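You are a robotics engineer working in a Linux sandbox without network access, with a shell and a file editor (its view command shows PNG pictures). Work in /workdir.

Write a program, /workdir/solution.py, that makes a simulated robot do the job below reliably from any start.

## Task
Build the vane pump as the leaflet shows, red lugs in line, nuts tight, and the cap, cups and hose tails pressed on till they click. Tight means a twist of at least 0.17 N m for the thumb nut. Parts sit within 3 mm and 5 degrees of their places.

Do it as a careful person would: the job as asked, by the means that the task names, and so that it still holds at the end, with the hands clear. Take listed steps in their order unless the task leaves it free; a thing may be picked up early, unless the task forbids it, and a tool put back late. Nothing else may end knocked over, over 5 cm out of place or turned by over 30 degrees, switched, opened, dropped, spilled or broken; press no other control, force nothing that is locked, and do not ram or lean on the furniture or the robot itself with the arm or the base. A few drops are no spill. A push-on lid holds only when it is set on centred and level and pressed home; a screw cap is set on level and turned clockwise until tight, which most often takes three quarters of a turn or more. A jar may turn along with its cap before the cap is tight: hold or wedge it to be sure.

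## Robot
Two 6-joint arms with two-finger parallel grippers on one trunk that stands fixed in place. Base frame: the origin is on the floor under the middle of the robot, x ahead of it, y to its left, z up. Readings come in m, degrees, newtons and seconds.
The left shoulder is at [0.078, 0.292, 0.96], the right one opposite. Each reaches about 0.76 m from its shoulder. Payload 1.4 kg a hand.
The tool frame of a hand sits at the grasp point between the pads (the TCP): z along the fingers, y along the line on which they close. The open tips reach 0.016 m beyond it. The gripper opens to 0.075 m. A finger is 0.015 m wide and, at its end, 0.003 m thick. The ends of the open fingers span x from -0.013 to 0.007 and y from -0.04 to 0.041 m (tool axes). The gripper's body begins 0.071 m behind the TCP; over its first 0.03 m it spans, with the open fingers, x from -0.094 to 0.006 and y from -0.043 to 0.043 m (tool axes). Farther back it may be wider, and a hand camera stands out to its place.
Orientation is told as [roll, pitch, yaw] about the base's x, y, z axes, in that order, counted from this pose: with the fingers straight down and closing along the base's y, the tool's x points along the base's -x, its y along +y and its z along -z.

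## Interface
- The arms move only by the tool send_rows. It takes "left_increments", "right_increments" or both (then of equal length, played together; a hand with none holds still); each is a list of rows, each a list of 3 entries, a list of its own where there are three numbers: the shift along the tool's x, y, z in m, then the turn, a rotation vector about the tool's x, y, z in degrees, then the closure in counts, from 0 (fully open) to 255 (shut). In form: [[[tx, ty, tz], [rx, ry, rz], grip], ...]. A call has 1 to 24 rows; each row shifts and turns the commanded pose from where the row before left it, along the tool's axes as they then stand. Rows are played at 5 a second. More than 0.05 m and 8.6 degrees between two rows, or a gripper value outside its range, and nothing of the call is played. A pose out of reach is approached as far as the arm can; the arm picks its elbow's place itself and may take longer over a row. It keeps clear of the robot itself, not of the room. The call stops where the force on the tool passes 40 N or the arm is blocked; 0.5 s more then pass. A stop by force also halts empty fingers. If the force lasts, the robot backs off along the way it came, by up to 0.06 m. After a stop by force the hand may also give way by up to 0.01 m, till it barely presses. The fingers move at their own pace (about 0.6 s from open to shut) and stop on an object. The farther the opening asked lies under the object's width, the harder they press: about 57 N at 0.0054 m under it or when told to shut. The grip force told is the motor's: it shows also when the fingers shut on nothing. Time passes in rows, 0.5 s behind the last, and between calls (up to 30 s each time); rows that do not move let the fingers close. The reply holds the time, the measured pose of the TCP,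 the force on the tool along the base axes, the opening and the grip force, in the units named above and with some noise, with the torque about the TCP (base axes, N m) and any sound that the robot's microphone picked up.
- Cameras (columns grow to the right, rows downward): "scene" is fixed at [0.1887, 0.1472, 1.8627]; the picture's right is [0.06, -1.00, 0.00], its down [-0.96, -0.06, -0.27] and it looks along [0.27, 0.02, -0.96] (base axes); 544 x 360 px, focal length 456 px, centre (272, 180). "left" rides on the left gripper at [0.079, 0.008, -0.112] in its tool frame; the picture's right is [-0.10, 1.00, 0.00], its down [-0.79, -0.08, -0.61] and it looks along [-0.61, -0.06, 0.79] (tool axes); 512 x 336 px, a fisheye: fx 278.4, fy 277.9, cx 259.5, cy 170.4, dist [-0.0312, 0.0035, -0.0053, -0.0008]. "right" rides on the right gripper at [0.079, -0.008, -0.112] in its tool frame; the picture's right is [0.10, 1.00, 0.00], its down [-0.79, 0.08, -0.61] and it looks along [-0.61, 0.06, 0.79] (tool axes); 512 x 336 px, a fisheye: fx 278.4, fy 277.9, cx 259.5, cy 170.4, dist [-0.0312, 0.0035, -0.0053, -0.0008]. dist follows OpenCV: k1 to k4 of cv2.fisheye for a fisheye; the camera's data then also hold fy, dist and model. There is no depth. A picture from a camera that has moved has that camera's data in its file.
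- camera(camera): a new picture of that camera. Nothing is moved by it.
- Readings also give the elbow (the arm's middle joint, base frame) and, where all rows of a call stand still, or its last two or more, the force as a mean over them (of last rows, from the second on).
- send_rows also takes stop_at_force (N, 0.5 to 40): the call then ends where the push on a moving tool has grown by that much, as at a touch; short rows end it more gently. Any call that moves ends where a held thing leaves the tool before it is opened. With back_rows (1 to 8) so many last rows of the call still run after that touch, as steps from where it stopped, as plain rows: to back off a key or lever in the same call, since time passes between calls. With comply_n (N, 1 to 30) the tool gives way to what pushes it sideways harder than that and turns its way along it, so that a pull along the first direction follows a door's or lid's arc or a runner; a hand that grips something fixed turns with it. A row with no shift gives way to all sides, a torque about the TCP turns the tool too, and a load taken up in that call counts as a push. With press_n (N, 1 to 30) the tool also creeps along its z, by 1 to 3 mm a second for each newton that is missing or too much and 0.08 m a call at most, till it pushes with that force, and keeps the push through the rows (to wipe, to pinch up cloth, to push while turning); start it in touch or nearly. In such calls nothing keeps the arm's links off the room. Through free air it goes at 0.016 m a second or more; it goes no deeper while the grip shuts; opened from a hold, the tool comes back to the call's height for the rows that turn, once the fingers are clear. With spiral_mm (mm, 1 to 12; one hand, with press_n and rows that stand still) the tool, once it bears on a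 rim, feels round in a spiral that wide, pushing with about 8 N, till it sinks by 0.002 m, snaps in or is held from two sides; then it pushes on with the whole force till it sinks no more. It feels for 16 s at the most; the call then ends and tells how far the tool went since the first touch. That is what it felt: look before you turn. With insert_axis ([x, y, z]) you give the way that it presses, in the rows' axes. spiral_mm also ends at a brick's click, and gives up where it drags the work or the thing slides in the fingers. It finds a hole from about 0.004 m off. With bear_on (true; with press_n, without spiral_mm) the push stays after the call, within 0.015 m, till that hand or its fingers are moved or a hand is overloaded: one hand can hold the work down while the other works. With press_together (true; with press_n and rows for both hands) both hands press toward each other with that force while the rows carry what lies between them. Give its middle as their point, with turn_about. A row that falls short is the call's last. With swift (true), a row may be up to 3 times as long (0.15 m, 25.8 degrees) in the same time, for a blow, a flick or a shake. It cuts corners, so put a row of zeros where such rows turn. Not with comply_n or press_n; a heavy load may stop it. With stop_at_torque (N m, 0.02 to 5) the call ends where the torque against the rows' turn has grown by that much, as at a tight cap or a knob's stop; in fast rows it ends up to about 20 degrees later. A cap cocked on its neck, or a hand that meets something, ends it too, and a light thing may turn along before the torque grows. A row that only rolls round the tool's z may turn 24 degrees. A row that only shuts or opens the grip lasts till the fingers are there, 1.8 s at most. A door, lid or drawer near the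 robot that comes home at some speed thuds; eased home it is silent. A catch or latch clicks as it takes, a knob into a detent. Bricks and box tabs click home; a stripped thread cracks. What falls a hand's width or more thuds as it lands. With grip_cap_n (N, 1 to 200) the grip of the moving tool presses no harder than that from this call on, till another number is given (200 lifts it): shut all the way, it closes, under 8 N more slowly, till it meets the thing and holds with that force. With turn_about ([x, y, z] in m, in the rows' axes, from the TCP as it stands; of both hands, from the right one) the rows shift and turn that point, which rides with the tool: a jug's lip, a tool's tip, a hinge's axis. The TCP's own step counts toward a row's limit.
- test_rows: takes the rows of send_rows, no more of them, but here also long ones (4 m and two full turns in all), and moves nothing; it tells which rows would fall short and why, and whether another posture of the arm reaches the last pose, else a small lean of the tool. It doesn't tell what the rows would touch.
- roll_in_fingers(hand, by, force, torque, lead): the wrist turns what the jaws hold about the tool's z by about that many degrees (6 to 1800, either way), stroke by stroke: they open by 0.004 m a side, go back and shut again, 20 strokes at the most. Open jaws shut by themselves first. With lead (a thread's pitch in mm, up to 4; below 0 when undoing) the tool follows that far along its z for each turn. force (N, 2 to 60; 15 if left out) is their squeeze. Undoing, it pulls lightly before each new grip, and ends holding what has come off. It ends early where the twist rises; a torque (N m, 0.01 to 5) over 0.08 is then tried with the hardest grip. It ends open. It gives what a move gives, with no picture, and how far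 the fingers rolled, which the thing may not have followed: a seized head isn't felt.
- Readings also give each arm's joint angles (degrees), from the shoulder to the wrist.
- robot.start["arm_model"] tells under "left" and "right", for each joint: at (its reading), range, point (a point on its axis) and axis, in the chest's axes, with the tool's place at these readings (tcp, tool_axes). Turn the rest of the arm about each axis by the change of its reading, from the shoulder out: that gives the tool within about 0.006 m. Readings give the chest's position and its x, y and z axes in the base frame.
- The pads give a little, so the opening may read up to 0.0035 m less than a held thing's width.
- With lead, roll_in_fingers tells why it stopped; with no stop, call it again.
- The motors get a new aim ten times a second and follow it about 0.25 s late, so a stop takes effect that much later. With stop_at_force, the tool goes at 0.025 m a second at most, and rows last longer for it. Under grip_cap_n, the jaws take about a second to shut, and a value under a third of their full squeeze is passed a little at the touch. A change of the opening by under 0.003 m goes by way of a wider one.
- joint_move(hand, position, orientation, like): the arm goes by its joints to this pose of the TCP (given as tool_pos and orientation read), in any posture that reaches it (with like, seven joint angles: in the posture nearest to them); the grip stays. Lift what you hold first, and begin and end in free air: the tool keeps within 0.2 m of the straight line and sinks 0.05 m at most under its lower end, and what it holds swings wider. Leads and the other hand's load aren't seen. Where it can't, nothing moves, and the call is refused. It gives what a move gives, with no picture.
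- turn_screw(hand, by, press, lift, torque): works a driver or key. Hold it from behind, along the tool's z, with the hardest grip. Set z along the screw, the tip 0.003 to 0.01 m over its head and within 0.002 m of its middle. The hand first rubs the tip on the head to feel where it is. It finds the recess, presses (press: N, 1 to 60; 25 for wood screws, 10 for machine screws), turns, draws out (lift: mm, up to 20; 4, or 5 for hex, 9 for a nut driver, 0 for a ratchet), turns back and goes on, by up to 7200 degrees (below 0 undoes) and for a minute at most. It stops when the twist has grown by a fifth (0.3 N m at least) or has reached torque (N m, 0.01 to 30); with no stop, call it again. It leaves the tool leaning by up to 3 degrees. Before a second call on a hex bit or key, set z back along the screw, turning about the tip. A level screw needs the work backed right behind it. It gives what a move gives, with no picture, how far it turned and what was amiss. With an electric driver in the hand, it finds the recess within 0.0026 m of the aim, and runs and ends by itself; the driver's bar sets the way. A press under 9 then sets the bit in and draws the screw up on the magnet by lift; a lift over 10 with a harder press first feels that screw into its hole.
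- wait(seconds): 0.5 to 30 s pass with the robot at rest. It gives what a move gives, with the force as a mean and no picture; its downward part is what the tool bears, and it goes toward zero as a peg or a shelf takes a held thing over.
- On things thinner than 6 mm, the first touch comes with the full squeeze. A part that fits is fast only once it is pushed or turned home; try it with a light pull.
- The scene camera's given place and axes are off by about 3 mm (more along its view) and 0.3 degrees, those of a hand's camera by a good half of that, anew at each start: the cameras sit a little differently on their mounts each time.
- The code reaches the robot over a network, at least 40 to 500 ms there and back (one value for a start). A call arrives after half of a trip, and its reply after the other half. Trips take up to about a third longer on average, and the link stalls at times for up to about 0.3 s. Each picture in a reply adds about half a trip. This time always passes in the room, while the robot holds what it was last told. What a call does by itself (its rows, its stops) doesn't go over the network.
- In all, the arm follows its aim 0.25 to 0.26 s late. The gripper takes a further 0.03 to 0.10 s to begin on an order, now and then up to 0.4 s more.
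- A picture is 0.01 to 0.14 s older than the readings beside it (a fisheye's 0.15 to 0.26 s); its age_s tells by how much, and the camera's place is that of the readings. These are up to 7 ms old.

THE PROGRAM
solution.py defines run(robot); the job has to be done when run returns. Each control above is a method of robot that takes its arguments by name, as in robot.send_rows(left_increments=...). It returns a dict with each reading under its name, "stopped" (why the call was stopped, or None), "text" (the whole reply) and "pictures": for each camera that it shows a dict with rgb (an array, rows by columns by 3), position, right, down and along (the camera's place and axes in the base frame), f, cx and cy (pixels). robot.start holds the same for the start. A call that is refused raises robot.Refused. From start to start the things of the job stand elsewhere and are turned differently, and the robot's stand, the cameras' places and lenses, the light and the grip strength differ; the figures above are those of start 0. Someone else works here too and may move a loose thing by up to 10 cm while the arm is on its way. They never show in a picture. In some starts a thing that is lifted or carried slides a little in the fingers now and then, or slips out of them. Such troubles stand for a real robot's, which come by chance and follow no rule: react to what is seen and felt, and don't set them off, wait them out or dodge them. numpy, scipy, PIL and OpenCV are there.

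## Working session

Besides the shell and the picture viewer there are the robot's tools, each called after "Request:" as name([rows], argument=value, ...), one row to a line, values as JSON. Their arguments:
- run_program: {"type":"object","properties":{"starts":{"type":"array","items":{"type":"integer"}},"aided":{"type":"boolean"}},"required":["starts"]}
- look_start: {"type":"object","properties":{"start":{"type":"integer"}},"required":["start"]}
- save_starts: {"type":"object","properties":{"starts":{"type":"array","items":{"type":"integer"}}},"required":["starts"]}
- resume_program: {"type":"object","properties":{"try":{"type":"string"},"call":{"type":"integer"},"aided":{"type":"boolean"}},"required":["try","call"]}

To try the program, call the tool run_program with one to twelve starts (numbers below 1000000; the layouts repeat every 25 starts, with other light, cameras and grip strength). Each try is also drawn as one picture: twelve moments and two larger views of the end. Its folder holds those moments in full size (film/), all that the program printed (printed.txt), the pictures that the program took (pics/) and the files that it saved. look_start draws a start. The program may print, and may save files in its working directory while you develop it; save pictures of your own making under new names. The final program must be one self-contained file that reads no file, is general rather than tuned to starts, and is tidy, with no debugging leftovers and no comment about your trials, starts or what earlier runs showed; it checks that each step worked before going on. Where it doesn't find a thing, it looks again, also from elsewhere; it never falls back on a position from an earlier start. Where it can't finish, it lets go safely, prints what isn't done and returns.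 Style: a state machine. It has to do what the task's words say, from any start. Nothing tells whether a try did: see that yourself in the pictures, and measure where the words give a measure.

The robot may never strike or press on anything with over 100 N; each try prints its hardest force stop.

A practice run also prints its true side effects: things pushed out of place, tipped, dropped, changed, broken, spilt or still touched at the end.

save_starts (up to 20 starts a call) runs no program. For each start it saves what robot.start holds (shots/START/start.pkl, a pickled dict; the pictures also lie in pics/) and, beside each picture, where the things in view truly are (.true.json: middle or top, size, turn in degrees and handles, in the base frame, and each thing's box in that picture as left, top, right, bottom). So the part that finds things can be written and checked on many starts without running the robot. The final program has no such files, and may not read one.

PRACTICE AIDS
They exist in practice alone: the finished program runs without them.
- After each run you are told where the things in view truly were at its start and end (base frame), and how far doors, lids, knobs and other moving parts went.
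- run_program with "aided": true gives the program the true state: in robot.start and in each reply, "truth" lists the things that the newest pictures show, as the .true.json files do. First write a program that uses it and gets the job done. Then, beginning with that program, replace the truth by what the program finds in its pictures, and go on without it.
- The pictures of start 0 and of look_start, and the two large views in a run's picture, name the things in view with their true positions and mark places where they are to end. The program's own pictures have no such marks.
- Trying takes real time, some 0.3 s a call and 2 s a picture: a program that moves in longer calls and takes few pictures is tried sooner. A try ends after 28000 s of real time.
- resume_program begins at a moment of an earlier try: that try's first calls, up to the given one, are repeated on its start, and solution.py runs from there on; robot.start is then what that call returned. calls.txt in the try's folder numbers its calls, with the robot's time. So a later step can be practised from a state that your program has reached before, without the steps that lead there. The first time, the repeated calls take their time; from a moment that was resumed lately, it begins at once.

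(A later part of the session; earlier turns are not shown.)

```bash
cd /workdir && cat src/30_parts.py src/35_seats.py
```

```text
# ---------------------------------------------------------------- the pump and its parts, in mm

DECK, HOUSING, BOLT_CIRCLE, SHAFT_X, WING = 17.4, 51.2, 41.5, -3.5, 88.0
PORT_X, POST_X, POST_SEAT, POST_TOP, STUD_TOP, SHAFT_TOP = -37.5, 14.5, 29.5, 52.0, 98.4, 105.4
STUDS = [flat(a)[:2] * BOLT_CIRCLE for a in (0, 120, 240)]
DOWELS = [flat(a)[:2] * BOLT_CIRCLE for a in (60, -60)]
LUG = rectangle(-55.7, -49.5, -5.8, 5.8)


def at(x, y, z, yaw=0.0):
    return pose(np.array([x, y, z]) * MM, turn("z", yaw))


def base_shape():
    shape = Shape(2.5).prism(rectangle(-65.4, 58.2, -114.8, 114.8), 0, DECK, 0, 0, 0)
    for z in (0, DECK):
        for a, b in (((-65.4, -104), (-65.4, 104)), ((58.2, -104), (58.2, 104)),
                     ((-56, 114.8), (48, 114.8)), ((-56, -114.8), (48, -114.8))):
            shape.line((*a, z), (*b, z))
    shape.cylinder(0, 0, 52, DECK, HOUSING, side=0).prism(rectangle(-55.5, -51.5, -5.8, 5.8), DECK, 50.2)
    for y in (WING, -WING):
        shape.circle(PORT_X, y, 5.1, DECK, dark=1).outline(rectangle(-62.5, -50, y - 13.1, y + 13.1), DECK)
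        shape.cylinder(POST_X, y, 19.9, DECK, 23.4, side=0).cylinder(POST_X, y, 13.6, 23.4, POST_SEAT, side=0)
        shape.cylinder(POST_X, y, 3.75, POST_SEAT, POST_TOP, foot=0)
    for hole in DOWELS:
        shape.circle(*hole, 3.9, HOUSING, dark=1)
    for stud in STUDS:
        shape.cylinder(*stud, 2.85, HOUSING, STUD_TOP, foot=0)
    shape.prism(rectangle(SHAFT_X - 5.3, SHAFT_X + 5.3, -5.3, 5.3), HOUSING, 78.2)
    return shape.cylinder(SHAFT_X, 0, 4.9, 78.2, SHAFT_TOP, foot=0)


def lathe(steps, upper_bore=0.0, lower_bore=0.0):
    shape = Shape(1.5)
    for r, z0, z1 in steps:
        shape.cylinder(0, 0, r, z0, z1)
    for bore, z in ((upper_bore, steps[-1][2] - 0.01), (lower_bore, 0.01)):
        if bore:
            shape.circle(0, 0, bore, z, dark=1)
    return shape


def tube(inner, outer, z0, z1):
    return Shape().cylinder(0, 0, outer, z0, z1, bore=(0, 0, inner))


def rotor_shape():
    shape = Shape(2).cylinder(0, 0, 28.5, 0, 30).outline(rectangle(-5.6, 5.6, -5.6, 5.6), 30, dark=1)
    for R in (turn("z", a) for a in range(0, 360, 90)):
        shape.line(R @ [11.1, -2.8, 30], R @ [11.1, 2.8, 30], 1, R[:, 0])
        for sign in (1, -1):
            shape.line(R @ [11.1, 2.8 * sign, 30], R @ [28, 2.8 * sign, 30], 1, -sign * R[:, 1])
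    return shape


def ring_shape():
    shape = Shape(2.5).cylinder(0, 0, 50, 0, 30, bore=(0, 0, 33)).circle(0, 0, 33, 30).circle(0, 0, 33, 0, 0.5)
    for holes, r in ((STUDS, 3.4), (DOWELS, 4.4)):
        for hole in holes:
            shape.circle(*hole, r, 30, dark=1)
    return shape.prism(LUG, 0, 29.3)


def plate_shape():
    shape = Shape(2.5).cylinder(0, 0, 50, 0, 8).cylinder(SHAFT_X, 0, 18.6, 8, 19.7).circle(SHAFT_X, 0, 15.7, 19.7)
    for hole in STUDS:
        shape.circle(*hole, 3.2, 8, dark=1)
    return shape.prism(LUG, 0, 7.3)


BASE = base_shape()


# Each paint spans two hues (bluer, greener and brighter than the wood), give or take some blueness.
PAINTS = {"wood": ((0.03, 0.0, 0.35), (-0.12, 0.01, -0.7), 0.12), "steel": ((0.48, -0.04, 0.7), (0.36, -0.03, -0.1), 0.11),
          "iron": ((0.53, -0.04, -0.4), (0.25, -0.02, -1.2), 0.12), "black": ((0.46, -0.04, -0.5), (0.2, -0.02, -1.7), 0.14),
          "felt": ((0.28, 0.0, 0.55), (0.26, 0.0, 0.2), 0.055), "brass": ((-0.3, 0.2, 0.5), (-0.9, 0.3, -0.7), 0.18),
          "orange": ((-0.75, 0.2, 0.25), (-1.1, 0.3, -0.5), 0.12), "blue": ((0.9, -0.14, -0.4), (1.3, -0.17, -0.8), 0.2),
          "red": ((-0.4, -0.33, -0.45), (-0.75, -0.38, -1.1), 0.2), "seal": ((-0.1, -0.13, -0.1), (-0.4, -0.2, -0.5), 0.12)}


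def paint_share(hues, paint):
    """For each of these hues, how likely it is to be this paint rather than wood or something else."""
    def likelihood(lit, shaded, leeway):
        scale = np.float32([1 / leeway, 16, 4])
        span, away = (np.float32(shaded) - np.float32(lit)) * scale, (hues - np.float32(lit)) * scale
        away -= np.clip(away @ span / (span @ span), 0, 1)[..., None] * span
        return np.exp(-0.5 * np.einsum("...i,...i", away, away))

    own = likelihood(*PAINTS[paint])
    return own / (own + 0.1 + (0 if paint == "wood" else likelihood(*PAINTS["wood"])))


PAD = np.array([-1.0, 0.0, 7.0]) * MM


class Kind:
    """A sort of part.

    A grip is a point between the pads, the fingers' heading and the width there.
    marks pairs paints with the shapes that bear them; the first is the one to look for."""

    def __init__(self, name, shape, marks, grips, period=0, flips=False, tumbles=True, weight=0.3):
        self.name, self.shape, self.period, self.flips, self.weight = name, shape, period, flips, weight
        self.paint, marks = marks[0][0], [(paint, region or shape) for paint, region in marks]
        self.squeeze = 35.0 if weight < 1 else 55.0
        self.points = np.concatenate(list(shape.pieces()))
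        self.height, self.radius = self.points[:, 2].max(), np.hypot(*self.points[:, :2].T).max()
        self.middle = UP * self.height / 2
        over = pose(UP * self.height, turn("y", 180))
        turns = [pose(R=turn("z", a)) for a in range(0, 360, period or 15)]
        self.symmetries = np.array(turns + [over @ T for T in turns if flips])
        self.rests = [np.eye(4)] + [over] * (tumbles and not flips)
        if tumbles:
            centre = next(marks[0][1].pieces())[:, 2].mean()
            self.rests.append(pose([0, centre, self.points[:, 1].max()], turn("x", 90)))
        self.skins = [[(paint, region.upper_side(rest)) for paint, region in marks] for rest in self.rests]
        slants = [(0, lean) for lean in (range(-170, 181, 10) if tumbles else range(-30, 41, 10))]
        slants += itertools.product((-5, 0, 5) if grips[0][2] > 2 * self.radius / MM / 3 else (0,), np.arange(45, 58, 2.5))
        self.grasps = np.array([pose(np.array(point) * MM, hand_axes(yaw + aside, lean)) @ pose(-PAD)
                                for point, yaw, _ in grips for aside, lean in slants])
        self.widths = np.repeat([width for _, _, width in grips], len(slants))


def round_kind(name, shape, mark, station, width, **options):
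    return Kind(name, shape, [mark], [((0, 0, station), 0, width)], **options)


DOWEL = round_kind("dowel pin", lathe([(3.9, 0, 28)]), ("steel", None), 23, 7.8, flips=True)
NUT = round_kind("thumb nut", lathe([(5.9, 0, 12.2), (11, 12.2, 24)], 3.1, 3.1), ("brass", tube(3, 11, 12.2, 24)), 19, 22)
FILTER = round_kind("felt filter", lathe([(11, 0, 26)], 4.4, 4.4), ("felt", tube(4.4, 11, 0, 26)), 20, 22, flips=True)
CAP = round_kind("bearing cap", lathe([(22.5, 0, 22), (11, 22, 35)], 0, 19), ("black", None), 32, 22)
CUP = round_kind("filter cup", lathe([(17.5, 0, 41)], 0, 14), ("orange", None), 30, 35)
BLUE_TAIL, RED_TAIL = (round_kind(colour + " hose tail", lathe([(4.8, 0, 12), (10, 12, 26), (4.4, 26, 43)], 2.6, 2.6),
                                  (colour, tube(4.4, 10, 12, 26)), 26, 20) for colour in ("blue", "red"))
BEARING = round_kind("ball bearing", lathe([(15, 0, 8.6)], 5.1).circle(0, 0, 12.3, 8.6).circle(0, 0, 7.75, 8.6),
                     ("seal", tube(7.4, 12.6, 0, 8.6)), 9, 30, tumbles=False)
VANE = Kind("carbon vane", Shape(1.5).prism(rectangle(-8.4, 8.4, -2.4, 2.4), 0, 29), [("black", None)],
            [((x, 0, 25), 0, 4.8) for x in (0, -4, 4)] + [((0, 0, 25), 90, 16.8)], 180, flips=True)
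ROTOR = Kind("slotted rotor", rotor_shape(), [("iron", tube(8, 28.5, 0, 30))],
             [((0, 0, 23), yaw, 57) for yaw in range(0, 90, 15)], 90, tumbles=False, weight=4.7)
RING = Kind("cylinder ring", ring_shape(), [("steel", tube(33, 50, 0, 30)), ("red", Shape().prism(LUG, 20, 29.3))],
            [((*flat(a)[:2] * BOLT_CIRCLE, 22), a + side, 17) for a in range(0, 360, 15) if abs(a - 180) > 15
             for side in (90, -90)], 360, tumbles=False, weight=3.5)
PLATE = Kind("end plate", plate_shape(), [("steel", tube(8, 50, 0, 8)), ("red", Shape().prism(LUG, 0, 7.3))],
             [((SHAFT_X, 0, 17), yaw, 37.2) for yaw in range(0, 360, 15)], 360, tumbles=False, weight=1.8)


class Stand:
    """A wooden block that holds parts ready in its sockets."""

    TOP = 17

    def __init__(self, width, length, sockets, holes=(), pegs=()):
        self.shape = Shape(2.5).prism(rectangle(-width / 2, width / 2, -length / 2, length / 2), 0, self.TOP)
        self.half, self.sockets = np.array([width, length]) / 2 * MM, sockets
        for x, y, r in holes:
            self.shape.circle(x, y, r, self.TOP, 2.0, dark=1)
            self.sockets += [(kind, at(x, y, 4.5)) for kind in (DOWEL, BLUE_TAIL, RED_TAIL)]
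        for peg in pegs:
            self.shape.cylinder(*peg, 2.4, self.TOP, 27, 0, 0, 0)


HOLDER = Stand(36, 135.4, [(VANE, at(0, y, 8)) for y in (-48, -16, 16, 48)])
RACK = Stand(83.6, 196, [], [(22, 78, 4.4), (22, 34, 4.4), (22, -18, 5.1), (22, -70, 5.1)], [(-22, 70), (-22, 14), (-22, -42)])


# ---------------------------------------------------------------- the steps of the leaflet

class Seat:
    """A part's place on the pump and the way into it.

    On its way down the part has to find an opening at each of the heights in mouths; a peg goes into a hole, any
    other part over a post. It lands short mm beside the opening, tilted about a pivot with one of the headings in lows
    as its lowest side, and may be wiggled about the upright by twist degrees. Where the fingers cannot follow, it
    glides the last drop mm. Then it lies loose, or a thread or a click holds it."""

    def __init__(self, kind, place, mouths, tilt, short, drop, peg=False, hold=None, twist=0, pivots=None, lows=None):
        self.kind, self.place, self.tilt, self.short, self.drop = kind, place, tilt, short, drop
        self.mouths = [mouth - place[2, 3] / MM for mouth in mouths]
        self.peg, self.hold, self.twist, self.pivots, self.lows = peg, hold, twist, pivots or [place[:2, 3] / MM], lows


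LID = HOUSING + 30
ROTOR_SEAT = Seat(ROTOR, at(SHAFT_X, 0, HOUSING), [SHAFT_TOP], 6, 4, 12, twist=5)
SEATS = [
    *(Seat(DOWEL, at(*hole, 39.4), [HOUSING], 8, 4, 6, peg=True) for hole in DOWELS),
    ROTOR_SEAT,
    Seat(RING, at(0, 0, HOUSING), [STUD_TOP], 6, 3, 20, twist=3, pivots=STUDS, lows=[0, 120, 240]),
    *(Seat(VANE, at(SHAFT_X, 0, HOUSING, a) @ at(19.8, 0, 0), [LID], 8, 3, 18, peg=True, twist=2, lows=[a + 125, a - 125])
      for a in (0, 90, 180, 270)),
    Seat(PLATE, at(0, 0, LID), [SHAFT_TOP], 5, 3, 5, twist=3, pivots=[(SHAFT_X, 0)]),
    *(Seat(NUT, at(*stud, LID + 8), [STUD_TOP], 8, 3, 5, hold="thread") for stud in STUDS),
    Seat(BEARING, at(SHAFT_X, 0, LID + 10.7), [SHAFT_TOP], 6, 4, 11),
    Seat(CAP, at(SHAFT_X, 0, LID + 8), [LID + 19.7], 6, 4, 0, hold="click"),
    *(Seat(FILTER, at(POST_X, y, POST_SEAT), [POST_TOP], 8, 4, 8) for y in (WING, -WING)),
    *(Seat(CUP, at(POST_X, y, 23.4), [POST_SEAT + 26, POST_SEAT], 4, 2, 0, hold="click") for y in (WING, -WING)),
    Seat(BLUE_TAIL, at(PORT_X, WING, 5.4), [DECK], 8, 5, 0, peg=True, hold="click"),
    Seat(RED_TAIL, at(PORT_X, -WING, 5.4), [DECK], 8, 5, 0, peg=True, hold="click"),
]
```

```bash
cd /workdir && sed -n 322,420p src/10_geo.py; sed -n 1,56p src/20_arm.py
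```

```text
    a, b, c = strength[:, :-2], strength[:, 1:-1], strength[:, 2:]
    peak = (b >= a) & (b > c)
    offsets = s[2:-2] + np.where(peak, 0.25 * (a - c) / np.minimum(a - 2 * b + c, -1e-9), 0)
    return offsets, np.where(peak, b / (tones[:, 2:-2, 0] + 30), 0)


def visible_edges(picture, shape, T, blockers=()):
    """The shape's edge points that nothing hides, in its own frame."""
    eye = carry(inverse(T), picture.eye[:3, 3])
    points, runs, dark, weights = shape.samples(eye)
    keep = ~shape.hides(points, eye) & ~shape.hides(points, eye, 0.8 * MM, 8 * MM)
    for other, place in blockers:
        into = inverse(place)
        keep &= ~other.hides(carry(into @ T, points), carry(into, picture.eye[:3, 3]), 1.2 * MM)
    return points[keep], runs[keep], dark[keep], weights[keep]


def edge_pixels(picture, T, points, runs, dark):
    pixels = picture.project(carry(T, points))
    normals = unit(picture.project(carry(T, points + runs * 1e-4)) - pixels)[:, ::-1] * [1, -1]
    return pixels, normals, np.sign(((picture.project(carry(T, points + dark * 1e-4)) - pixels) * normals).sum(1))


def best_shifts(picture, shape, T, reach, blockers=(), count=1, blur=1.0):
    """Turns of the shape about the camera that lay its edges best on the picture's: (score, pose)."""
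    points, runs, dark, weights = visible_edges(picture, shape, T, blockers)
    pixels, normals, _ = edge_pixels(picture, T, points, runs, dark)
    if len(pixels) < 4:
        return [(0.0, T)]
    bins = np.round(np.arctan2(normals[:, 1], normals[:, 0]) * 8 / math.pi).astype(int) % 8
    places = np.clip(np.round(pixels).astype(int), -reach - 1, np.array(picture.size[::-1]) + reach)
    maps = picture.edges(places.min(0) - reach, np.ptp(places, axis=0) + 2 * reach + 1)
    score = np.zeros((2 * reach + 1,) * 2, np.float32)
    for (x, y), k, weight in zip(places - places.min(0), bins, weights):
        score += weight * maps[k][y:y + 2 * reach + 1, x:x + 2 * reach + 1]
    score = cv2.GaussianBlur(score, (0, 0), blur) / max(weights.sum(), 1)
    peaks = np.argwhere(score >= cv2.dilate(score, np.ones((5, 5))))
    peaks = peaks[np.argsort(-score[tuple(peaks.T)])][:count]
    middle = pixels.mean(0)
    return [(float(score[y, x]), turned_about(T, swing(picture.rays(middle), picture.rays(
        middle + [x - reach, y - reach])), picture.eye[:3, 3])) for y, x in peaks]


def spread(turns, slides, axes=np.eye(3)):
    """Covariance of a pose from its deviations in degrees about and mm along these axes."""
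    root = np.kron(np.eye(2), axes) * np.r_[turns, slides]
    return root @ root.T + 1e-8 * np.eye(6)


def twisted(T, twist, pivot):
    return shifted(turned_about(T, from_rotvec(np.radians(twist[:3])), pivot), twist[3:] * MM)


def twist_between(A, B, pivot):
    """The turn (degrees) about the pivot and the shift (mm) that take pose A to pose B."""
    D = B @ inverse(A)
    return np.r_[np.degrees(to_rotvec(D[:3, :3])), (carry(D, pivot) - pivot) / MM]


class Fit:
    """A shape's pose, fitted to a picture's edges, given an expected pose and its spread about a pivot."""

    def __init__(self, picture, shape, expected, covariance, pivot=None, start=None, blockers=(), reach=4):
        self.pivot = expected[:3, 3] if pivot is None else pivot
        self.pose = expected if start is None else start
        self.support = self.seen = self.surprise = 0.0
        prior = self.prior = self.information = np.linalg.inv(covariance)
        widths = [w for w in (8, 6, 4, 3) if w <= reach] + [2, 2, 1.5, 1.5]
        for step, width in enumerate(widths):
            if step % 3 == 0:
                points, runs, dark, weights = visible_edges(picture, shape, self.pose, blockers)
            if len(points) < 4:
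                return
            pixels, normals, darker = edge_pixels(picture, self.pose, points, runs, dark)
            offsets, strength = edge_offsets(picture, pixels, normals, darker, math.ceil(width))
            pick = (np.sqrt(np.minimum(strength, 0.2)) * np.exp(-(offsets / width) ** 2)).argmax(1)[:, None]
            offsets, strength = (np.take_along_axis(v, pick, 1)[:, 0] for v in (offsets, strength))
            shown = weights * picture.shows(pixels)
            clear = np.clip((strength - 0.015) / 0.06, 0, 1)
            rates = np.stack([((picture.project(carry(twisted(self.pose, d, self.pivot), points)) - pixels)
                               * normals).sum(1) for d in np.eye(6) * 0.01], 1) / 0.01
            away = twist_between(expected, self.pose, self.pivot)
            change = np.zeros(6)
            for _ in range(3):
                left = offsets - rates @ change
                trust = shown * clear / (1 + (left / (0.3 * width)) ** 2) / 0.8
                self.information = prior + rates.T @ (rates * trust[:, None])
                change = np.linalg.solve(self.information, rates.T @ (trust * offsets) - prior @ away)
            self.pose = twisted(self.pose, change, self.pivot)
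            self.seen = float(shown.sum())
            self.support = float((shown * clear * np.exp(-(left / 0.9) ** 2)).sum() / max(self.seen, 1))
            self.surprise = math.sqrt((away + change) @ prior @ (away + change))

    @property
    def doubt(self):
        """Covariance of the fitted pose about the pivot, allowing for errors that neighbouring edge points share."""
        return np.linalg.inv(self.prior + (self.information - self.prior) / 4)


# ---------------------------------------------------------------- the arm's geometry

SIGN = {"left": 1, "right": -1}
UPPER_ARM, FOREARM, WRIST, ELBOW_BEND = 0.264, 0.2523, 0.0738, 13.75
WRIST_TO_TCP = np.array([0.044, 0.0, 0.1665])
FINGERS_DOWN = np.diag([-1.0, 1.0, -1.0])
LOWEST = np.array([-140.0, -80.0, 26.0, -86.0, 5.0, -115.0])
HIGHEST = np.array([140.0, 112.0, 168.0, 86.0, 175.0, 115.0])
COMMANDABLE = np.array([[-146.0, -86.0, 23.0, -87.5, 3.0, -117.5], [170.0, 116.0, 173.0, 87.5, 177.0, 117.5]])
STIFFNESS = np.array([80.0, 80.0, 80.0, 10.0, 10.0, 10.0])
CRUISE = TABLE + 0.18
TALLEST_PART = 45


def arm_axis(side):
    return np.array([0.06, 0.3 * SIGN[side], 0.96])


def tool_pose(side, q):
    """The TCP's pose for six joint angles."""
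    s = SIGN[side]
    slopes = np.radians([q[1], q[1] + q[2] - ELBOW_BEND, q[1] + q[2] + q[3]])
    links = np.array([UPPER_ARM, FOREARM, WRIST])
    swivel = turn("z", -s * q[0])
    R = swivel @ turn("y", sum(q[1:4]) - 180) @ turn("x", s * (q[4] - 90)) @ turn("z", s * q[5]) @ FINGERS_DOWN
    wrist = swivel @ [0.02 + links @ np.sin(slopes), 0, links @ np.cos(slopes)]
    return pose(arm_axis(side) + wrist + R @ WRIST_TO_TCP, R)


def joint_angles(side, T):
    """Joint angles for one or many poses; out of reach, the elbow's angle lies just below its range."""
    s = SIGN[side]
    wrist = T[..., :3, 3] - T[..., :3, :3] @ WRIST_TO_TCP - arm_axis(side)
    swivel = np.arctan2(wrist[..., 1], wrist[..., 0])
    R, c, n = T[..., :3, :3] @ FINGERS_DOWN, np.cos(swivel)[..., None], np.sin(swivel)[..., None]
    out, across = c * R[..., 0, :] + n * R[..., 1, :], c * R[..., 1, :] - n * R[..., 0, :]
    slope = np.arctan2(out[..., 2], R[..., 2, 2]) + math.pi
    r = np.hypot(wrist[..., 0], wrist[..., 1]) - 0.02 - WRIST * np.sin(slope)
    z = wrist[..., 2] - WRIST * np.cos(slope)
    elbow = np.arccos(np.clip((r * r + z * z - UPPER_ARM ** 2 - FOREARM ** 2) / (2 * UPPER_ARM * FOREARM), -1, 1))
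    elbow = np.maximum(elbow, math.radians(LOWEST[2] - ELBOW_BEND - 3))
    shoulder = np.arctan2(r, z) - np.arctan2(FOREARM * np.sin(elbow), UPPER_ARM + FOREARM * np.cos(elbow))
    q = np.stack([-s * swivel, shoulder, elbow, slope - shoulder - elbow,
                  -s * np.arcsin(np.clip(across[..., 2], -1, 1)), s * np.arctan2(across[..., 0], across[..., 1])], -1)
    return np.degrees(q) + [0, 0, ELBOW_BEND, -ELBOW_BEND, 90, 0]


# What makes the tool lie off its reading: the joints' offsets (0-5) and sag (6-8) in degrees, the shift (9-11, mm)
# and tilt (12-13) of the arm's foot, and the errors in mm of the hand's length (14) and of the links (15-18).
USUAL_FLAWS = np.array([0, -0.2, -0.3, 0, 0, 0, 0.6, 0.8, 1.0, 3, 0, -1.5, 0, -0.55, -3, -1.3, -1.3, 0.5, 0])
FLAW_SIZES = np.array([0.7, 0.5, 0.6, 3, 2, 2, 0.2, 0.3, 0.3, 3, 3, 3, 0.3, 0.35, 3, 2.5, 2.5, 2.5, 2.5])
WORKING_POSTURE = np.array([8.0, 9.0, 100.0, 71.0, 90.0, 8.0])
```

```bash
cd /workdir && cat src/60_hand.py src/90_dbg.py
```

```text
# ---------------------------------------------------------------- a part in the fingers

class Load:
    """A part between an arm's fingers; place is its pose in the tool's frame."""

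    def __init__(self, arm, kind, planned, grasp, width):
        """planned is the tool's pose for this grasp; the pads have corrected all of its miss that they can."""
        self.arm, self.kind, self.width = arm, kind, width
        miss = inverse(arm.pose) @ planned
        self.place = pose(miss[:3, 3] * [1, 0, 1], from_rotvec(to_rotvec(miss[:3, :3]) * [0, 1, 0])) @ inverse(grasp)

    @property
    def pose(self):
        return self.arm.pose @ self.place

    @property
    def firm(self):
        return abs(self.arm.width - self.width) < 2.8 and self.arm.squeeze > 5

    def tool_for(self, T):
        return T @ inverse(self.place)

    def bear(self):
        self.arm.weight, self.arm.load_point = self.kind.weight, carry(self.place, self.kind.middle)

    def let_go(self, gap):
        self.arm.weight = 0.0
        self.arm.ease()
        self.arm.open_to(opening_for(self.width, gap))

    def measure(self, picture, looseness):
        """Sees how the part lies in the fingers, also if it has slid; tells how well it was seen."""
        expected, pivot, axes = picture.tool @ self.place, carry(picture.tool, PAD), picture.tool[:3, :3]
        doubt = spread(looseness * np.array([0.7, 3, 2 if self.kind.period else 0.7]), looseness * np.array([1.2, 0.4, 1.2]), axes)
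        fits = [Fit(picture, self.kind.shape, shifted(expected, -UP * slide * MM), doubt, pivot, reach=6)
                for slide in (0, 3, 6, 9)]
        dbg("   held", [f"{f.support:.2f}/{f.seen:.0f}" for f in fits], np.kron(np.eye(2), axes.T) @ twist_between(expected, fits[0].pose, pivot))
        fit = max(fits, key=lambda each: each.support + 0.1 * (each is fits[0]))
        self.place = inverse(picture.tool) @ fit.pose
        return fit.support


# ---------------------------------------------------------------- working a part into its seat

class Insertion:
    """Guides a held part into its seat by feel.

    Its poses are told from the seat: mm toward its low side, across and up, then degrees of tilt, yaw and roll."""

    TOUCH, DRAG = 3.0, 0.7

    def __init__(self, load, seat, goal, pivot, low):
        self.load, self.arm, self.seat, self.goal, self.pivot = load, load.arm, seat, goal, pivot
        self.axes, self.seated = np.stack([low, np.cross(UP, low), UP], 1), load.tool_for(goal)
        self.sense, self.early = 1 if seat.peg else -1, 0.0

    @classmethod
    def easiest(cls, load, seat, pump, goal, relief, rank=0):
        """The way in that leaves the hand most room; the low side had best face the arm."""
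        arm, ways = load.arm, []
        facing = 180 - SIGN[arm.side] * arm.joints_for(load.tool_for(goal))[0]
        lows = [heading(pump[:, 0]) + low for low in seat.lows] if seat.lows else facing + np.arange(0, 360, 45)
        for low, pivot in zip(lows, itertools.cycle(seat.pivots)):
            way = cls(load, seat, goal, carry(pump, [*np.multiply(pivot, MM), seat.place[2, 3]]), flat(low))
            tools = np.array([way.tool(x, 0, seat.mouths[0], seat.tilt) for x in (-4, 4)])
            cost = tool_costs(arm, relief, tools, round(arm.width), rise=12)[0].max()
            ways.append((min(cost, 99) + abs(wrap(low - facing)) / 120, way))
        ways.sort(key=lambda entry: entry[0])
        dbg("   way", [f"{c:.1f}@{wrap(heading(w.axes[:, 0]) - facing):.0f}" for c, w in ways[:3]], arm.joints.round())
        return ways[rank % 2 * (ways[1][0] < ways[0][0] + 4)][1]

    def tool(self, x, y, z, tilt=0.0, yaw=0.0, roll=0.0):
        R = from_rotvec(self.axes @ np.radians([roll, tilt, 0])) @ turn("z", yaw)
        return shifted(turned_about(self.seated, R, self.pivot), self.axes @ [x, y, z] * MM)

    @property
    def now(self):
        twist = twist_between(self.seated, self.arm.pose, self.pivot)
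        return np.r_[twist[3:] @ self.axes, (twist[:3] @ self.axes)[[1, 2, 0]]]

    @property
    def height(self):
        """Of the part over its seat, in mm, going by where it was felt to meet the mouth."""
        return self.now[2] - self.early

    def follow(self, poses, down=0.0, ahead=0.0, across=0.0, point=None):
        """Goes through these poses, pushing the part with so many newtons in all of them or in each."""
        forces = np.stack(np.broadcast_arrays(ahead, across, np.negative(down), np.zeros(len(poses)))[:3], 1) @ self.axes.T
        lever = (self.pivot if point is None else point) - self.seated[:3, 3]
        self.arm.reach([self.arm.joints_for(self.tool(*each)) for each in poses], 0, pushes=np.c_[np.cross(lever, forces), forces])
        if self.arm.stopped or not self.load.firm:
            raise Interrupted(self.arm.stopped)

    def enter(self, mouth, aside):
        """Lands the tilted part short of the mouth, drags it till its low edge catches, and stands it up."""
        tilt, (dx, y), drag = self.seat.tilt, aside, self.sense * self.DRAG * self.TOUCH
        dip, level, start = 4 * math.sin(math.radians(tilt)), mouth + self.early, self.now
        near, far = self.sense * (dx - self.seat.short), self.sense * (dx + min(self.seat.short, 3))
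        rows = [(*start[:2], z) for z in np.arange(start[2] + 7, level + 12, 7)]
        rows += [(near, y, level + z, tilt * share) for z, share in ((13, 0.5), (11, 1), (8, 1), (5, 1), (3, 1), (1.5, 1), (dip, 1))]
        self.follow(rows, [0] * (len(rows) - 1) + [0.8 * self.TOUCH])
        landed = self.now
        self.early = max(landed[2] - dip - mouth, -1.5)
        level = mouth + self.early
        self.follow([(x, y, level + dip, tilt) for x in np.linspace(near, far, 6)[1:]], self.TOUCH, drag * np.array([0.5, 0.8, 1, 1, 1]))
        caught = self.now
        if math.hypot(caught[0] - far, caught[1] - y) < 8:
            far, y = (far + caught[0]) / 2, (y + caught[1]) / 2
            self.follow([(far * share, y, level, tilt * share) for share in (0.66, 0.33, 0)] + [(0, y, level - 1), (0, y, level - 2)],
                        self.TOUCH, drag * np.array([0.8, 0.6, 0.4, 0, 0]))
        dbg("   try", aside, landed[:3] - [0, 0, mouth], caught[:3] - [0, 0, mouth], self.now - [0, 0, mouth, 0, 0, 0])
        return math.hypot(*self.now[:2]) < 7 and self.height < mouth - 2.5

    def sink(self, height, slack, tries=4):
        """Lowers the part to this height, rocking and turning it ever more where it sticks."""
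        stuck, yaw, phases = 0, 0.0, np.arange(1, 9) * math.pi / 4
        while self.height > height + (slack if stuck else 1.5):
            if stuck == tries:
                return False
            x, y, z = self.now[:3]
            rock, twist = 1 + 0.7 * stuck, self.seat.twist * (min(1 + 0.5 * stuck, 2) if stuck else 0.3)
            depths = np.maximum(z - np.arange(1, 9) * (0.5 if stuck else 1.5), height + self.early - 1)
            rows = [(x, y, depth, rock * math.cos(a) * (a < 6), yaw + twist * math.sin(a), rock * math.sin(a))
                    for depth, a in zip(depths, phases)]
            side = 1.5 * max(stuck - 1, 0) * (phases < 6)
            self.follow(rows, 4 + 1.5 * stuck, side * np.cos(2 * phases), side * np.sin(2 * phases), self.goal[:3, 3])
            dbg("   sink", self.now, "h %.1f" % self.height, self.arm.force)
            stuck, yaw = (stuck + 1, yaw) if self.now[2] > z - 1.5 else (0, self.now[4])
        return True

    def press(self):
        """Presses ever harder, rocking a little, till the part clicks home."""
        for newtons in (8, 12, 16, 20, 24):
            if self.arm.clicked:
                break
            x, y, z = self.now[:3]
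            self.follow([(x, y, z, *rock) for rock in ((0, 0, 0), (1, 0, 0), (0, 0, 1), (-1, 0, 0), (0, 0, -1), (0, 0, 0))], newtons)
            dbg("   press", newtons, self.now, "h %.1f" % self.height, self.arm.force, self.arm.clicked)
        return self.arm.clicked

    def unload(self):
        x, y, z = self.now[:3]
        self.follow([(x, y, z + 1)] * 2, [3, 1])

    def holds(self):
        """Whether the part stays down under a light pull."""
        x, y, z, _, yaw, _ = self.now
        self.follow([(x, y, z + 2, 0, yaw)] * 3, [-2, -5, -5])
        dbg("   pull", self.now[:3] - [x, y, z], self.arm.force)
        return self.now[2] < z + 5.5

    def withdraw(self):
        x, y, z, _, yaw, _ = self.now
        self.follow([(x, y, height, 0, yaw) for height in np.arange(z, self.seat.mouths[0] + self.early + 20, 4)] or [self.now])


class Spanner:
    """Runs a nut down its stud and tightens it, in strokes of the whole hand about the stud."""

    SEATED, TIGHT = 0.14, 0.28

    def __init__(self, arm, relief, foot):
        """foot is where the nut's foot lies once it is tight."""
        self.arm, self.foot, self.turned = arm, foot, 0.0
        yaws, options = np.arange(-150, 151, 5), []
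        for lean in range(0, 56, 5):
            self.lean = lean
            costs = tool_costs(arm, relief, np.array([self.tool(yaw, 2) for yaw in yaws]), 30, rise=8)[0]
            options += [(costs[first:first + count].max() / 6 + 30 / count, lean, yaws[first], yaws[first + count - 1])
                        for count in range(7, 30, 2) for first in range(len(yaws) - count)]
        self.cost, self.lean, self.last, self.first = min(options)
        self.shifts = np.zeros((2, 3))

    @property
    def height(self):
        return max(6.0 - self.turned / 360, 0.0)

    def tool(self, yaw, height):
        return pose(self.foot + UP * (19 + height) * MM, hand_axes(yaw, self.lean)) @ pose(-PAD)

    def arc(self, start, end):
        """Joint angles for a swing from one yaw to another."""
        yaws = np.linspace(start, end, math.ceil(abs(end - start) / 8) + 1)
        shares = (yaws - self.last) / (self.first - self.last)
        return [self.arm.joints_for(shifted(self.tool(yaw, self.height), [1 - share, share] @ self.shifts))
                for yaw, share in zip(yaws, shares)]

    @property
    def yaw(self):
        return heading(np.cross(self.arm.pose[:3, 1], UP))

    def stroke(self, start, end, squeeze):
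        """Grips the nut at one yaw and turns it to another; tells the torque that it met."""
        arm = self.arm
        arm.reach(self.arc(self.yaw, start), 1)
        opened = arm.pose
        arm.open_to(0, grip_cap_n=squeeze)
        if abs(arm.width - 21.3) > 2.5:
            raise Interrupted("the nut is not between the fingers")
        drawn = arm.miss(self.tool(start, self.height))
        arm.reach(self.arc(start, end)[1:], 1, pushes=downward(1.0))
        lever = arm.pose[:3, 3] - self.foot
        torque, astray = (arm.torque + np.cross(lever, arm.force))[2], arm.miss(self.tool(end, self.height))
        dbg("   stroke %.0f..%.0f" % (start, end), (opened - self.tool(start, self.height))[:3, 3] / MM, drawn, astray, "lag %.1f tq %.2f (%.2f)" % (self.yaw - end, torque, arm.torque[2]), arm.force, "w %.1f %.0f" % (arm.width, arm.squeeze), "turned %.0f" % self.turned)
        self.turned += start - end
        arm.ease()
        arm.open_to(30)
        return torque

    def tighten(self):
        """Whether the nut ends tight."""
        middle = (self.first + self.last) / 2
        while self.turned < 3200:
            if self.stroke(self.first, self.last, 32) > self.SEATED and self.turned > 1200:
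                for _ in range(3):
                    if self.stroke(middle + 15, middle - 15, 45) > self.TIGHT:
                        return True
        return False


import sys, time, pickle, traceback
np.set_printoptions(linewidth=250, suppress=True, precision=1)
cv2.setNumThreads(1)
SHOTS = []
def dbg_cpu(): return "cpu %.0f" % time.process_time()
def dbg_shot(p, items, tag):
    im = cv2.resize(p.rgb, None, fx=2, fy=2, interpolation=cv2.INTER_CUBIC)
    for sh, T in items:
        for u in p.project(carry(T, visible_edges(p, sh, T)[0])): cv2.circle(im, (int((u[0]+.5)*32), int((u[1]+.5)*32)), 9, (0, 255, 0), -1, cv2.LINE_AA, 4)
    cv2.putText(im, '%d %s' % (len(SHOTS), tag), (280, 30), 0, 0.8, (255, 255, 0), 2); cv2.imwrite('s%03d.jpg' % len(SHOTS), im[..., ::-1])
    d = {k: v for k, v in p.__dict__.items() if k not in ('arm', 'tones', 'rgb', 'free')}; d['free'] = np.packbits(p.free); d['png'] = cv2.imencode('.png', p.rgb)[1]
    pickle.dump(dict(pic=d, tag=tag, poses=[T for _, T in items], side=p.arm.side, width=p.arm.width, truth=JOB[0].robot.truth, fitted=len(JOB[0].bench.fitted) if JOB[0].bench else -1, pump=JOB[0].bench and JOB[0].bench.pump), open('s%03d.pkl' % len(SHOTS), 'wb'))
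    print('     shot', len(SHOTS), tag); SHOTS.append(tag)
def dbg_truth(job):
    kind = job.seat.kind; P = job.bench.pump @ job.seat.place; c = carry(P, kind.middle); L = [t for t in job.robot.truth if t['name'] == kind.name]
    if not L: return ''
    t = min(L, key=lambda t: math.dist(t['centre'], c))
    return 'TRUTH %s foot %.0f tilt %s yaw %s' % ((np.array(t['centre']) - c) / MM, (t['foot_top_z'][0] - TABLE) / MM, t['tilt'], t['yaw'])
class Tap:
    def __init__(s, robot): s.r = robot; s.start = robot.start; s.Refused = robot.Refused; s.truth = []; s.n = 0; s.f = open('trace.txt', 'w', buffering=1)
    def __getattr__(s, n):
        def f(**k):
            x = getattr(s.r, n)(**k); s.n += 1
            s.f.write('%d %s %s\n%s\n' % (s.n, n, {a: (len(b) if 'incr' in a else b) for a, b in k.items()}, '' if n == 'camera' else x['text']))
            for l in x['text'].splitlines():
                if l.startswith('heard'): print('   >>', l)
            if x.get('truth'): s.truth = x['truth']
            return x
        return f
JOB = []
def run(robot):
    out = sys.stdout; sys.stdout = open('log.txt', 'w', buffering=1); t = time.time()
    try:
        JOB.append(Job(Tap(robot))); JOB[0].run()
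    except Exception:
        traceback.print_exc(file=sys.stdout); print(traceback.format_exc().splitlines()[-1], file=out)
    print('real %.0f' % (time.time() - t)); sys.stdout = out; print('fitted', JOB[0].bench and len(JOB[0].bench.fitted))
```

```bash
cd /workdir && cat src/70_job.py
```

```text
# ---------------------------------------------------------------- the job

SURVEY = {"left": [(0.27, 0.12, 0, -6), (0.40, 0.12, -10, 0), (0.52, 0.16, -15, 12), (0.52, 0.40, 5, 12),
                   (0.40, 0.42, 0, 0), (0.27, 0.40, 0, -6)],
          "right": [(0.27, -0.10, 0, -6), (0.40, -0.10, 0, 0), (0.51, -0.13, 15, 12), (0.52, -0.33, 0, 12),
                    (0.40, -0.33, 0, 0), (0.27, -0.33, 0, -6)]}


def viewpoint(arm, point, aside, lean):
    """A pose from which the arm's camera shows a point, about so many degrees aside and leaning; or None."""
    facing, options = heading(point - arm_axis(arm.side)), []
    for share, slant, distance in itertools.product((1, 0.75, 0.5), (0, 10, 20, 30), (0.24, 0.27, 0.3, 0.34)):
        R = hand_axes(facing + aside * share, slant)
        T = pose(point - R @ carry(arm.mount, unit(np.array([0, -0.22, 1])) * distance), R)
        if joint_room(arm.joints_for(T)) > 2 and T[2, 3] > TABLE + 0.145 and T[0, 3] > 0.24 and (T @ arm.mount)[0, 3] > 0.2:
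            options.append((abs(aside) * (1 - share) / 30 + abs(slant - lean) / 10 + distance * 20, T))
    return min(options, key=lambda option: option[0], default=(0, None))[1]


State = enum.Enum("State", "SURVEY CHOOSE SEARCH APPROACH GRASP CARRY SET_DOWN INSERT SCREW PRESS RELEASE CHECK PUSH "
                           "RECOVER FINISH")


class Job:
    """The state machine: each state is a method that does its step, checks it and names the next state."""

    def __init__(self, robot):
        self.robot, self.arms = robot, [Arm(robot, side) for side in SIGN]
        self.arm, self.bench, self.load = self.arms[0], None, None
        self.tries = collections.Counter()

    def run(self):
        state = State.SURVEY
        while state:
            dbg("#", state.name, "t", max(arm.reply["time"] for arm in self.arms), "call", self.robot.n, dbg_cpu())
            try:
                state = getattr(self, state.name.lower())()
            except (Interrupted, self.robot.Refused) as trouble:
                print(f"{state.name} was interrupted: {trouble}")
                state = State.RECOVER if self.may("recover", 6) else State.FINISH if state != State.FINISH else None

    @property
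    def seat(self):
        return SEATS[len(self.bench.fitted)]

    def may(self, what, times):
        """Counts another try at something for the present part; whether that many are allowed."""
        self.tries[what] += 1
        return self.tries[what] <= times

    def use(self, arm):
        if arm is not self.arm:
            self.arm.park(self.bench and self.bench.relief())
            self.arm = arm
        return arm

    def sweep(self):
        """Pictures of the whole bench."""
        pictures = []
        for arm in sorted(self.arms, key=lambda arm: arm is not self.arm):
            for x, y, yaw, lean in SURVEY[arm.side]:
                self.use(arm).travel(pose([x, y, 0.925], hand_axes(yaw, lean)), rest=2, grip=255)
                pictures.append(arm.picture())
        return pictures

    def sight_pump(self, picture, blockers=()):
        """The pump's pose as this picture shows it, or as known where it shows too little."""
        calibration = self.bench.calibration
        fit = locate(picture, self.bench.pump_shape, calibration.pump, calibration.doubt(picture) * 4, blockers)
        dbg("   pump %.2f/%d" % (fit.support, fit.seen), twist_between(calibration.pump, fit.pose, picture.tool[:3, 3]))
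        return fit.pose if fit.support > 0.45 and fit.seen > 40 else calibration.pump

    # ------------------------------------------------------------ finding

    def survey(self):
        for arm in self.arms if self.may("mount", 1) else ():
            arm.find_mount(self.robot.start["pictures"][arm.side])
            arm.park()
        pictures = self.sweep()
        for arm in self.arms:
            learn_wood(arm, pictures)
        calibration = find_pump(self.arms, pictures)
        if calibration is None:
            return State.SURVEY if self.may("survey", 2) else State.FINISH
        for arm, (aside, lean) in itertools.product(self.arms[::-1], ((-65, 0), (0, 25), (65, 0))):
            if (view := viewpoint(arm, calibration.pump[:3, 3] + UP * 0.03, aside, lean)) is not None:
                self.use(arm).travel(view, rest=2)
                pictures.append(arm.picture())
                calibration.learn(pictures[-1], BASE)
        for picture in pictures:
            picture.arm.place(picture)
        self.bench = Bench(calibration, pictures)
        dbg("pump", calibration.values[-3:], len(self.bench.things), "things")
        return State.CHOOSE

    def search(self):
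        if not self.may("search", 4):
            return State.FINISH
        self.bench.renew(self.sweep())
        return State.CHOOSE

    def choose(self):
        if len(self.bench.fitted) == len(SEATS):
            return State.FINISH
        self.route = Route(self.arms, self.bench, self.seat)
        self.pick = self.route.start()
        if self.pick is None:
            return State.SEARCH
        dbg("##", len(self.bench.fitted), self.seat.kind.name, self.pick.arm.side, np.array(self.route.note), self.pick.arm.joints_for(self.pick.tool).round(), "at", self.pick.thing.middle * 1e3, "rest", self.pick.thing.rest)
        return State.APPROACH if self.may("fetch", 12) else State.FINISH

    # ------------------------------------------------------------ fetching

    def approach(self):
        pick, thing, arm = self.pick, self.pick.thing, self.use(self.pick.arm)
        arm.travel(shifted(pick.tool, UP * 0.04), self.bench.relief(), opening=pick.opening)
        picture, blockers = arm.picture(), near(self.bench.solids(thing), thing.middle)
        seen, fit = glimpse(picture, thing, 4, 5, blockers)
        dbg("   hover %.2f %.2f/%d" % (seen.score, fit.support, fit.seen), twist_between(thing.pose, seen.pose, thing.middle)[2:], "miss", arm.miss(shifted(pick.tool, UP * 0.04)))
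        dbg_shot(picture, [seen.solid], "hover")
        if seen.score < 0.25:
            return State.SEARCH
        change = twist_between(thing.pose, seen.pose, thing.middle)
        pick.follow(seen.pose)
        self.doubt = fit.doubt
        return State.CHOOSE if np.linalg.norm(change[3:]) > 7 or abs(change[2]) > 8 else State.GRASP

    def grasp(self):
        pick, thing, arm = self.pick, self.pick.thing, self.arm
        arm.settle(shifted(pick.tool, UP * 0.03), 3.0)
        arm.settle(pick.tool, 2.2, 2)
        picture = arm.picture()
        fit = Fit(picture, thing.kind.shape, thing.pose, self.doubt + spread([0.1] * 3, [0.5] * 3), thing.middle,
                  blockers=near(self.bench.solids(thing), thing.middle))
        dbg("   at %.2f/%d" % (fit.support, fit.seen), twist_between(thing.pose, fit.pose, thing.middle)[2:])
        dbg_shot(picture, [(thing.kind.shape, fit.pose)], "at")
        pick.follow(thing.settled(fit.pose).pose)
        if np.linalg.norm(arm.miss(pick.tool)) > 2.8:
            arm.settle(pick.tool, 2.2, 2)
        arm.ease()
        arm.open_to(0, grip_cap_n=thing.kind.squeeze)
        load = Load(arm, thing.kind, pick.tool, inverse(thing.pose) @ pick.tool, pick.width)
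        dbg("   closed %.1f %.1f" % (arm.width, arm.squeeze), arm.miss(pick.tool))
        if not load.firm:
            arm.open_to(pick.opening)
            arm.rise(40)
            return State.SEARCH if self.tries["fetch"] > 1 else State.CHOOSE
        self.load = load
        self.bench.things.remove(thing)
        self.route.relief = self.bench.relief()
        load.bear()
        arm.rise(35)
        picture = arm.picture()
        load.measure(picture, 1.0)
        dbg_shot(picture, [(load.kind.shape, load.pose)], "held")
        return State.CARRY if load.firm else State.RECOVER

    def carry(self):
        load, arm = self.load, self.arm
        self.goal = self.route.destination(arm, inverse(load.place), load.width, self.tries["insert"] % 4 < 3)
        if self.goal is None:
            return State.FINISH
        dbg("   goal lift %.1f" % self.goal.lift, self.goal.is_seat, np.array(self.route.note))
        height = self.seat.mouths[0] + 18 if self.goal.is_seat else 25
        arm.travel(load.tool_for(shifted(self.goal.pose, UP * height * MM)), self.route.relief, carry(load.place, load.kind.points))
        if not load.firm:
            return State.RECOVER
        return State.INSERT if self.goal.is_seat else State.SET_DOWN

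    def set_down(self):
        load, arm = self.load, self.arm
        load.measure(arm.picture(), 0.6)
        tool = load.tool_for(self.goal.pose)
        arm.move(shifted(tool, UP * 5 * MM), 6)
        arm.reach([arm.joints_for(shifted(tool, UP * z * MM)) for z in (3, 1.5, 0, 0)], 1, pushes=downward([0, 0, 1, 2.0]))
        thing = Thing(load.kind, self.goal.pose)
        thing = thing.settled(shifted(load.pose, UP * (self.goal.pose - load.pose)[2, 3]))
        dbg("   down", arm.miss(tool))
        load.let_go(4)
        self.load, self.tries["insert"] = None, 0
        self.bench.things.append(thing)
        arm.rise(40, rest=0)
        return State.CHOOSE

    # ------------------------------------------------------------ fitting

    def insert(self):
        load, arm, seat = self.load, self.arm, self.seat
        picture, before = arm.picture(), load.place
        load.measure(picture, 0.6)
        pump = self.sight_pump(picture, [(load.kind.shape, load.pose)])
        dbg_shot(picture, [(load.kind.shape, load.pose), (self.bench.pump_shape, pump)], "over")
        if math.dist(before[:3, 3], load.place[:3, 3]) > 3 * MM and self.may("replan", 2):
            return State.CARRY
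        goal = pump @ inverse(self.bench.pump) @ self.goal.pose
        way = self.way = Insertion.easiest(load, seat, pump, goal, self.route.relief, self.tries["insert"])
        self.tries["insert"] += 1
        arm.clicked = False
        if self.work_in(way):
            return {"thread": State.SCREW, "click": State.PRESS, None: State.RELEASE}[seat.hold]
        way.withdraw()
        return State.CARRY if self.may("entry", 7) else State.RECOVER

    def work_in(self, way):
        """Whether the held part could be brought as far down as the fingers can follow."""
        seat, lift = self.seat, self.goal.lift
        for mouth, below in zip(seat.mouths, [mouth + 6 for mouth in seat.mouths[1:]] + [lift]):
            for aside in ((0, 0), (-2, 0), (0, 2.5), (0, -2.5)):
                inside = way.enter(mouth, aside)
                if seat.hold == "thread":
                    inside = math.hypot(*way.now[:2]) < 7 and self.start_thread(way)
                elif not inside and len(seat.pivots) > 1:
                    inside = way.sink(mouth - 8, 0, 2)
                if inside:
                    break
            else:
                return False
            if seat.hold != "thread" and not way.sink(below, min(6.0 if lift > 5 or seat.hold else 3.0, (mouth - below) / 2)):
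                return False
        return True

    def start_thread(self, way):
        x, y, z = way.now[:3]
        way.follow([(x, y, z, 0, -yaw) for yaw in range(6, 61, 6)], 3)
        dbg("   started", way.now - [0, 0, self.seat.mouths[0], 0, 0, 0])
        return way.holds()

    def screw(self):
        arm, way = self.arm, self.way
        if self.load:
            self.load.let_go(4)
            self.load = None
        spanner = Spanner(arm, self.route.relief, way.goal[:3, 3])
        dbg("   spanner %.1f lean %d %d..%d" % (spanner.cost, spanner.lean, spanner.first, spanner.last))
        arm.move(spanner.tool(np.clip(spanner.yaw, spanner.last, spanner.first), spanner.height), 15, rest=0)
        self.fast = spanner.tighten()
        arm.rise(45)
        return State.CHECK

    def press(self):
        self.fast = self.way.press()
        self.way.unload()
        return State.RELEASE

    def release(self):
        dbg("   release h %.1f" % self.way.height)
        self.load.let_go(2.5)
        self.load = None
        self.arm.rise(45)
        return State.CHECK

    def check(self):
        seat, picture = self.seat, self.arm.picture()
        pump = self.sight_pump(picture, [(seat.kind.shape, self.bench.pump @ seat.place)])
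        blockers = [(self.bench.pump_shape, shifted(pump, -3 * MM * UP))]
        height, score = height_seen(picture, seat, pump, blockers)
        dbg_shot(picture, [(seat.kind.shape, shifted(pump @ seat.place, UP * height * MM))], "check")
        dbg("   check h %.1f score %.2f" % (height, score), "fast", seat.hold and self.fast, dbg_truth(self))
        self.bench.fit(seat)
        self.tries.clear()
        return State.CHOOSE

    # ------------------------------------------------------------ troubles and the end

    def recover(self):
        arm = self.arm
        arm.rise(25)
        if self.load and self.load.firm:
            return State.CARRY
        self.load, arm.weight = None, 0.0
        arm.rise(40)
        return State.SEARCH if self.bench else State.SURVEY

    def finish(self):
        if self.load:
            self.load.let_go(4)
        for arm in self.arms:
            arm.park(self.bench and self.bench.relief())
        left = SEATS[len(self.bench.fitted) if self.bench else 0:]
        print("Not done: " + ", ".join(seat.kind.name for seat in left) if left else "The pump is built.")


def run(robot):
    Job(robot).run()
```

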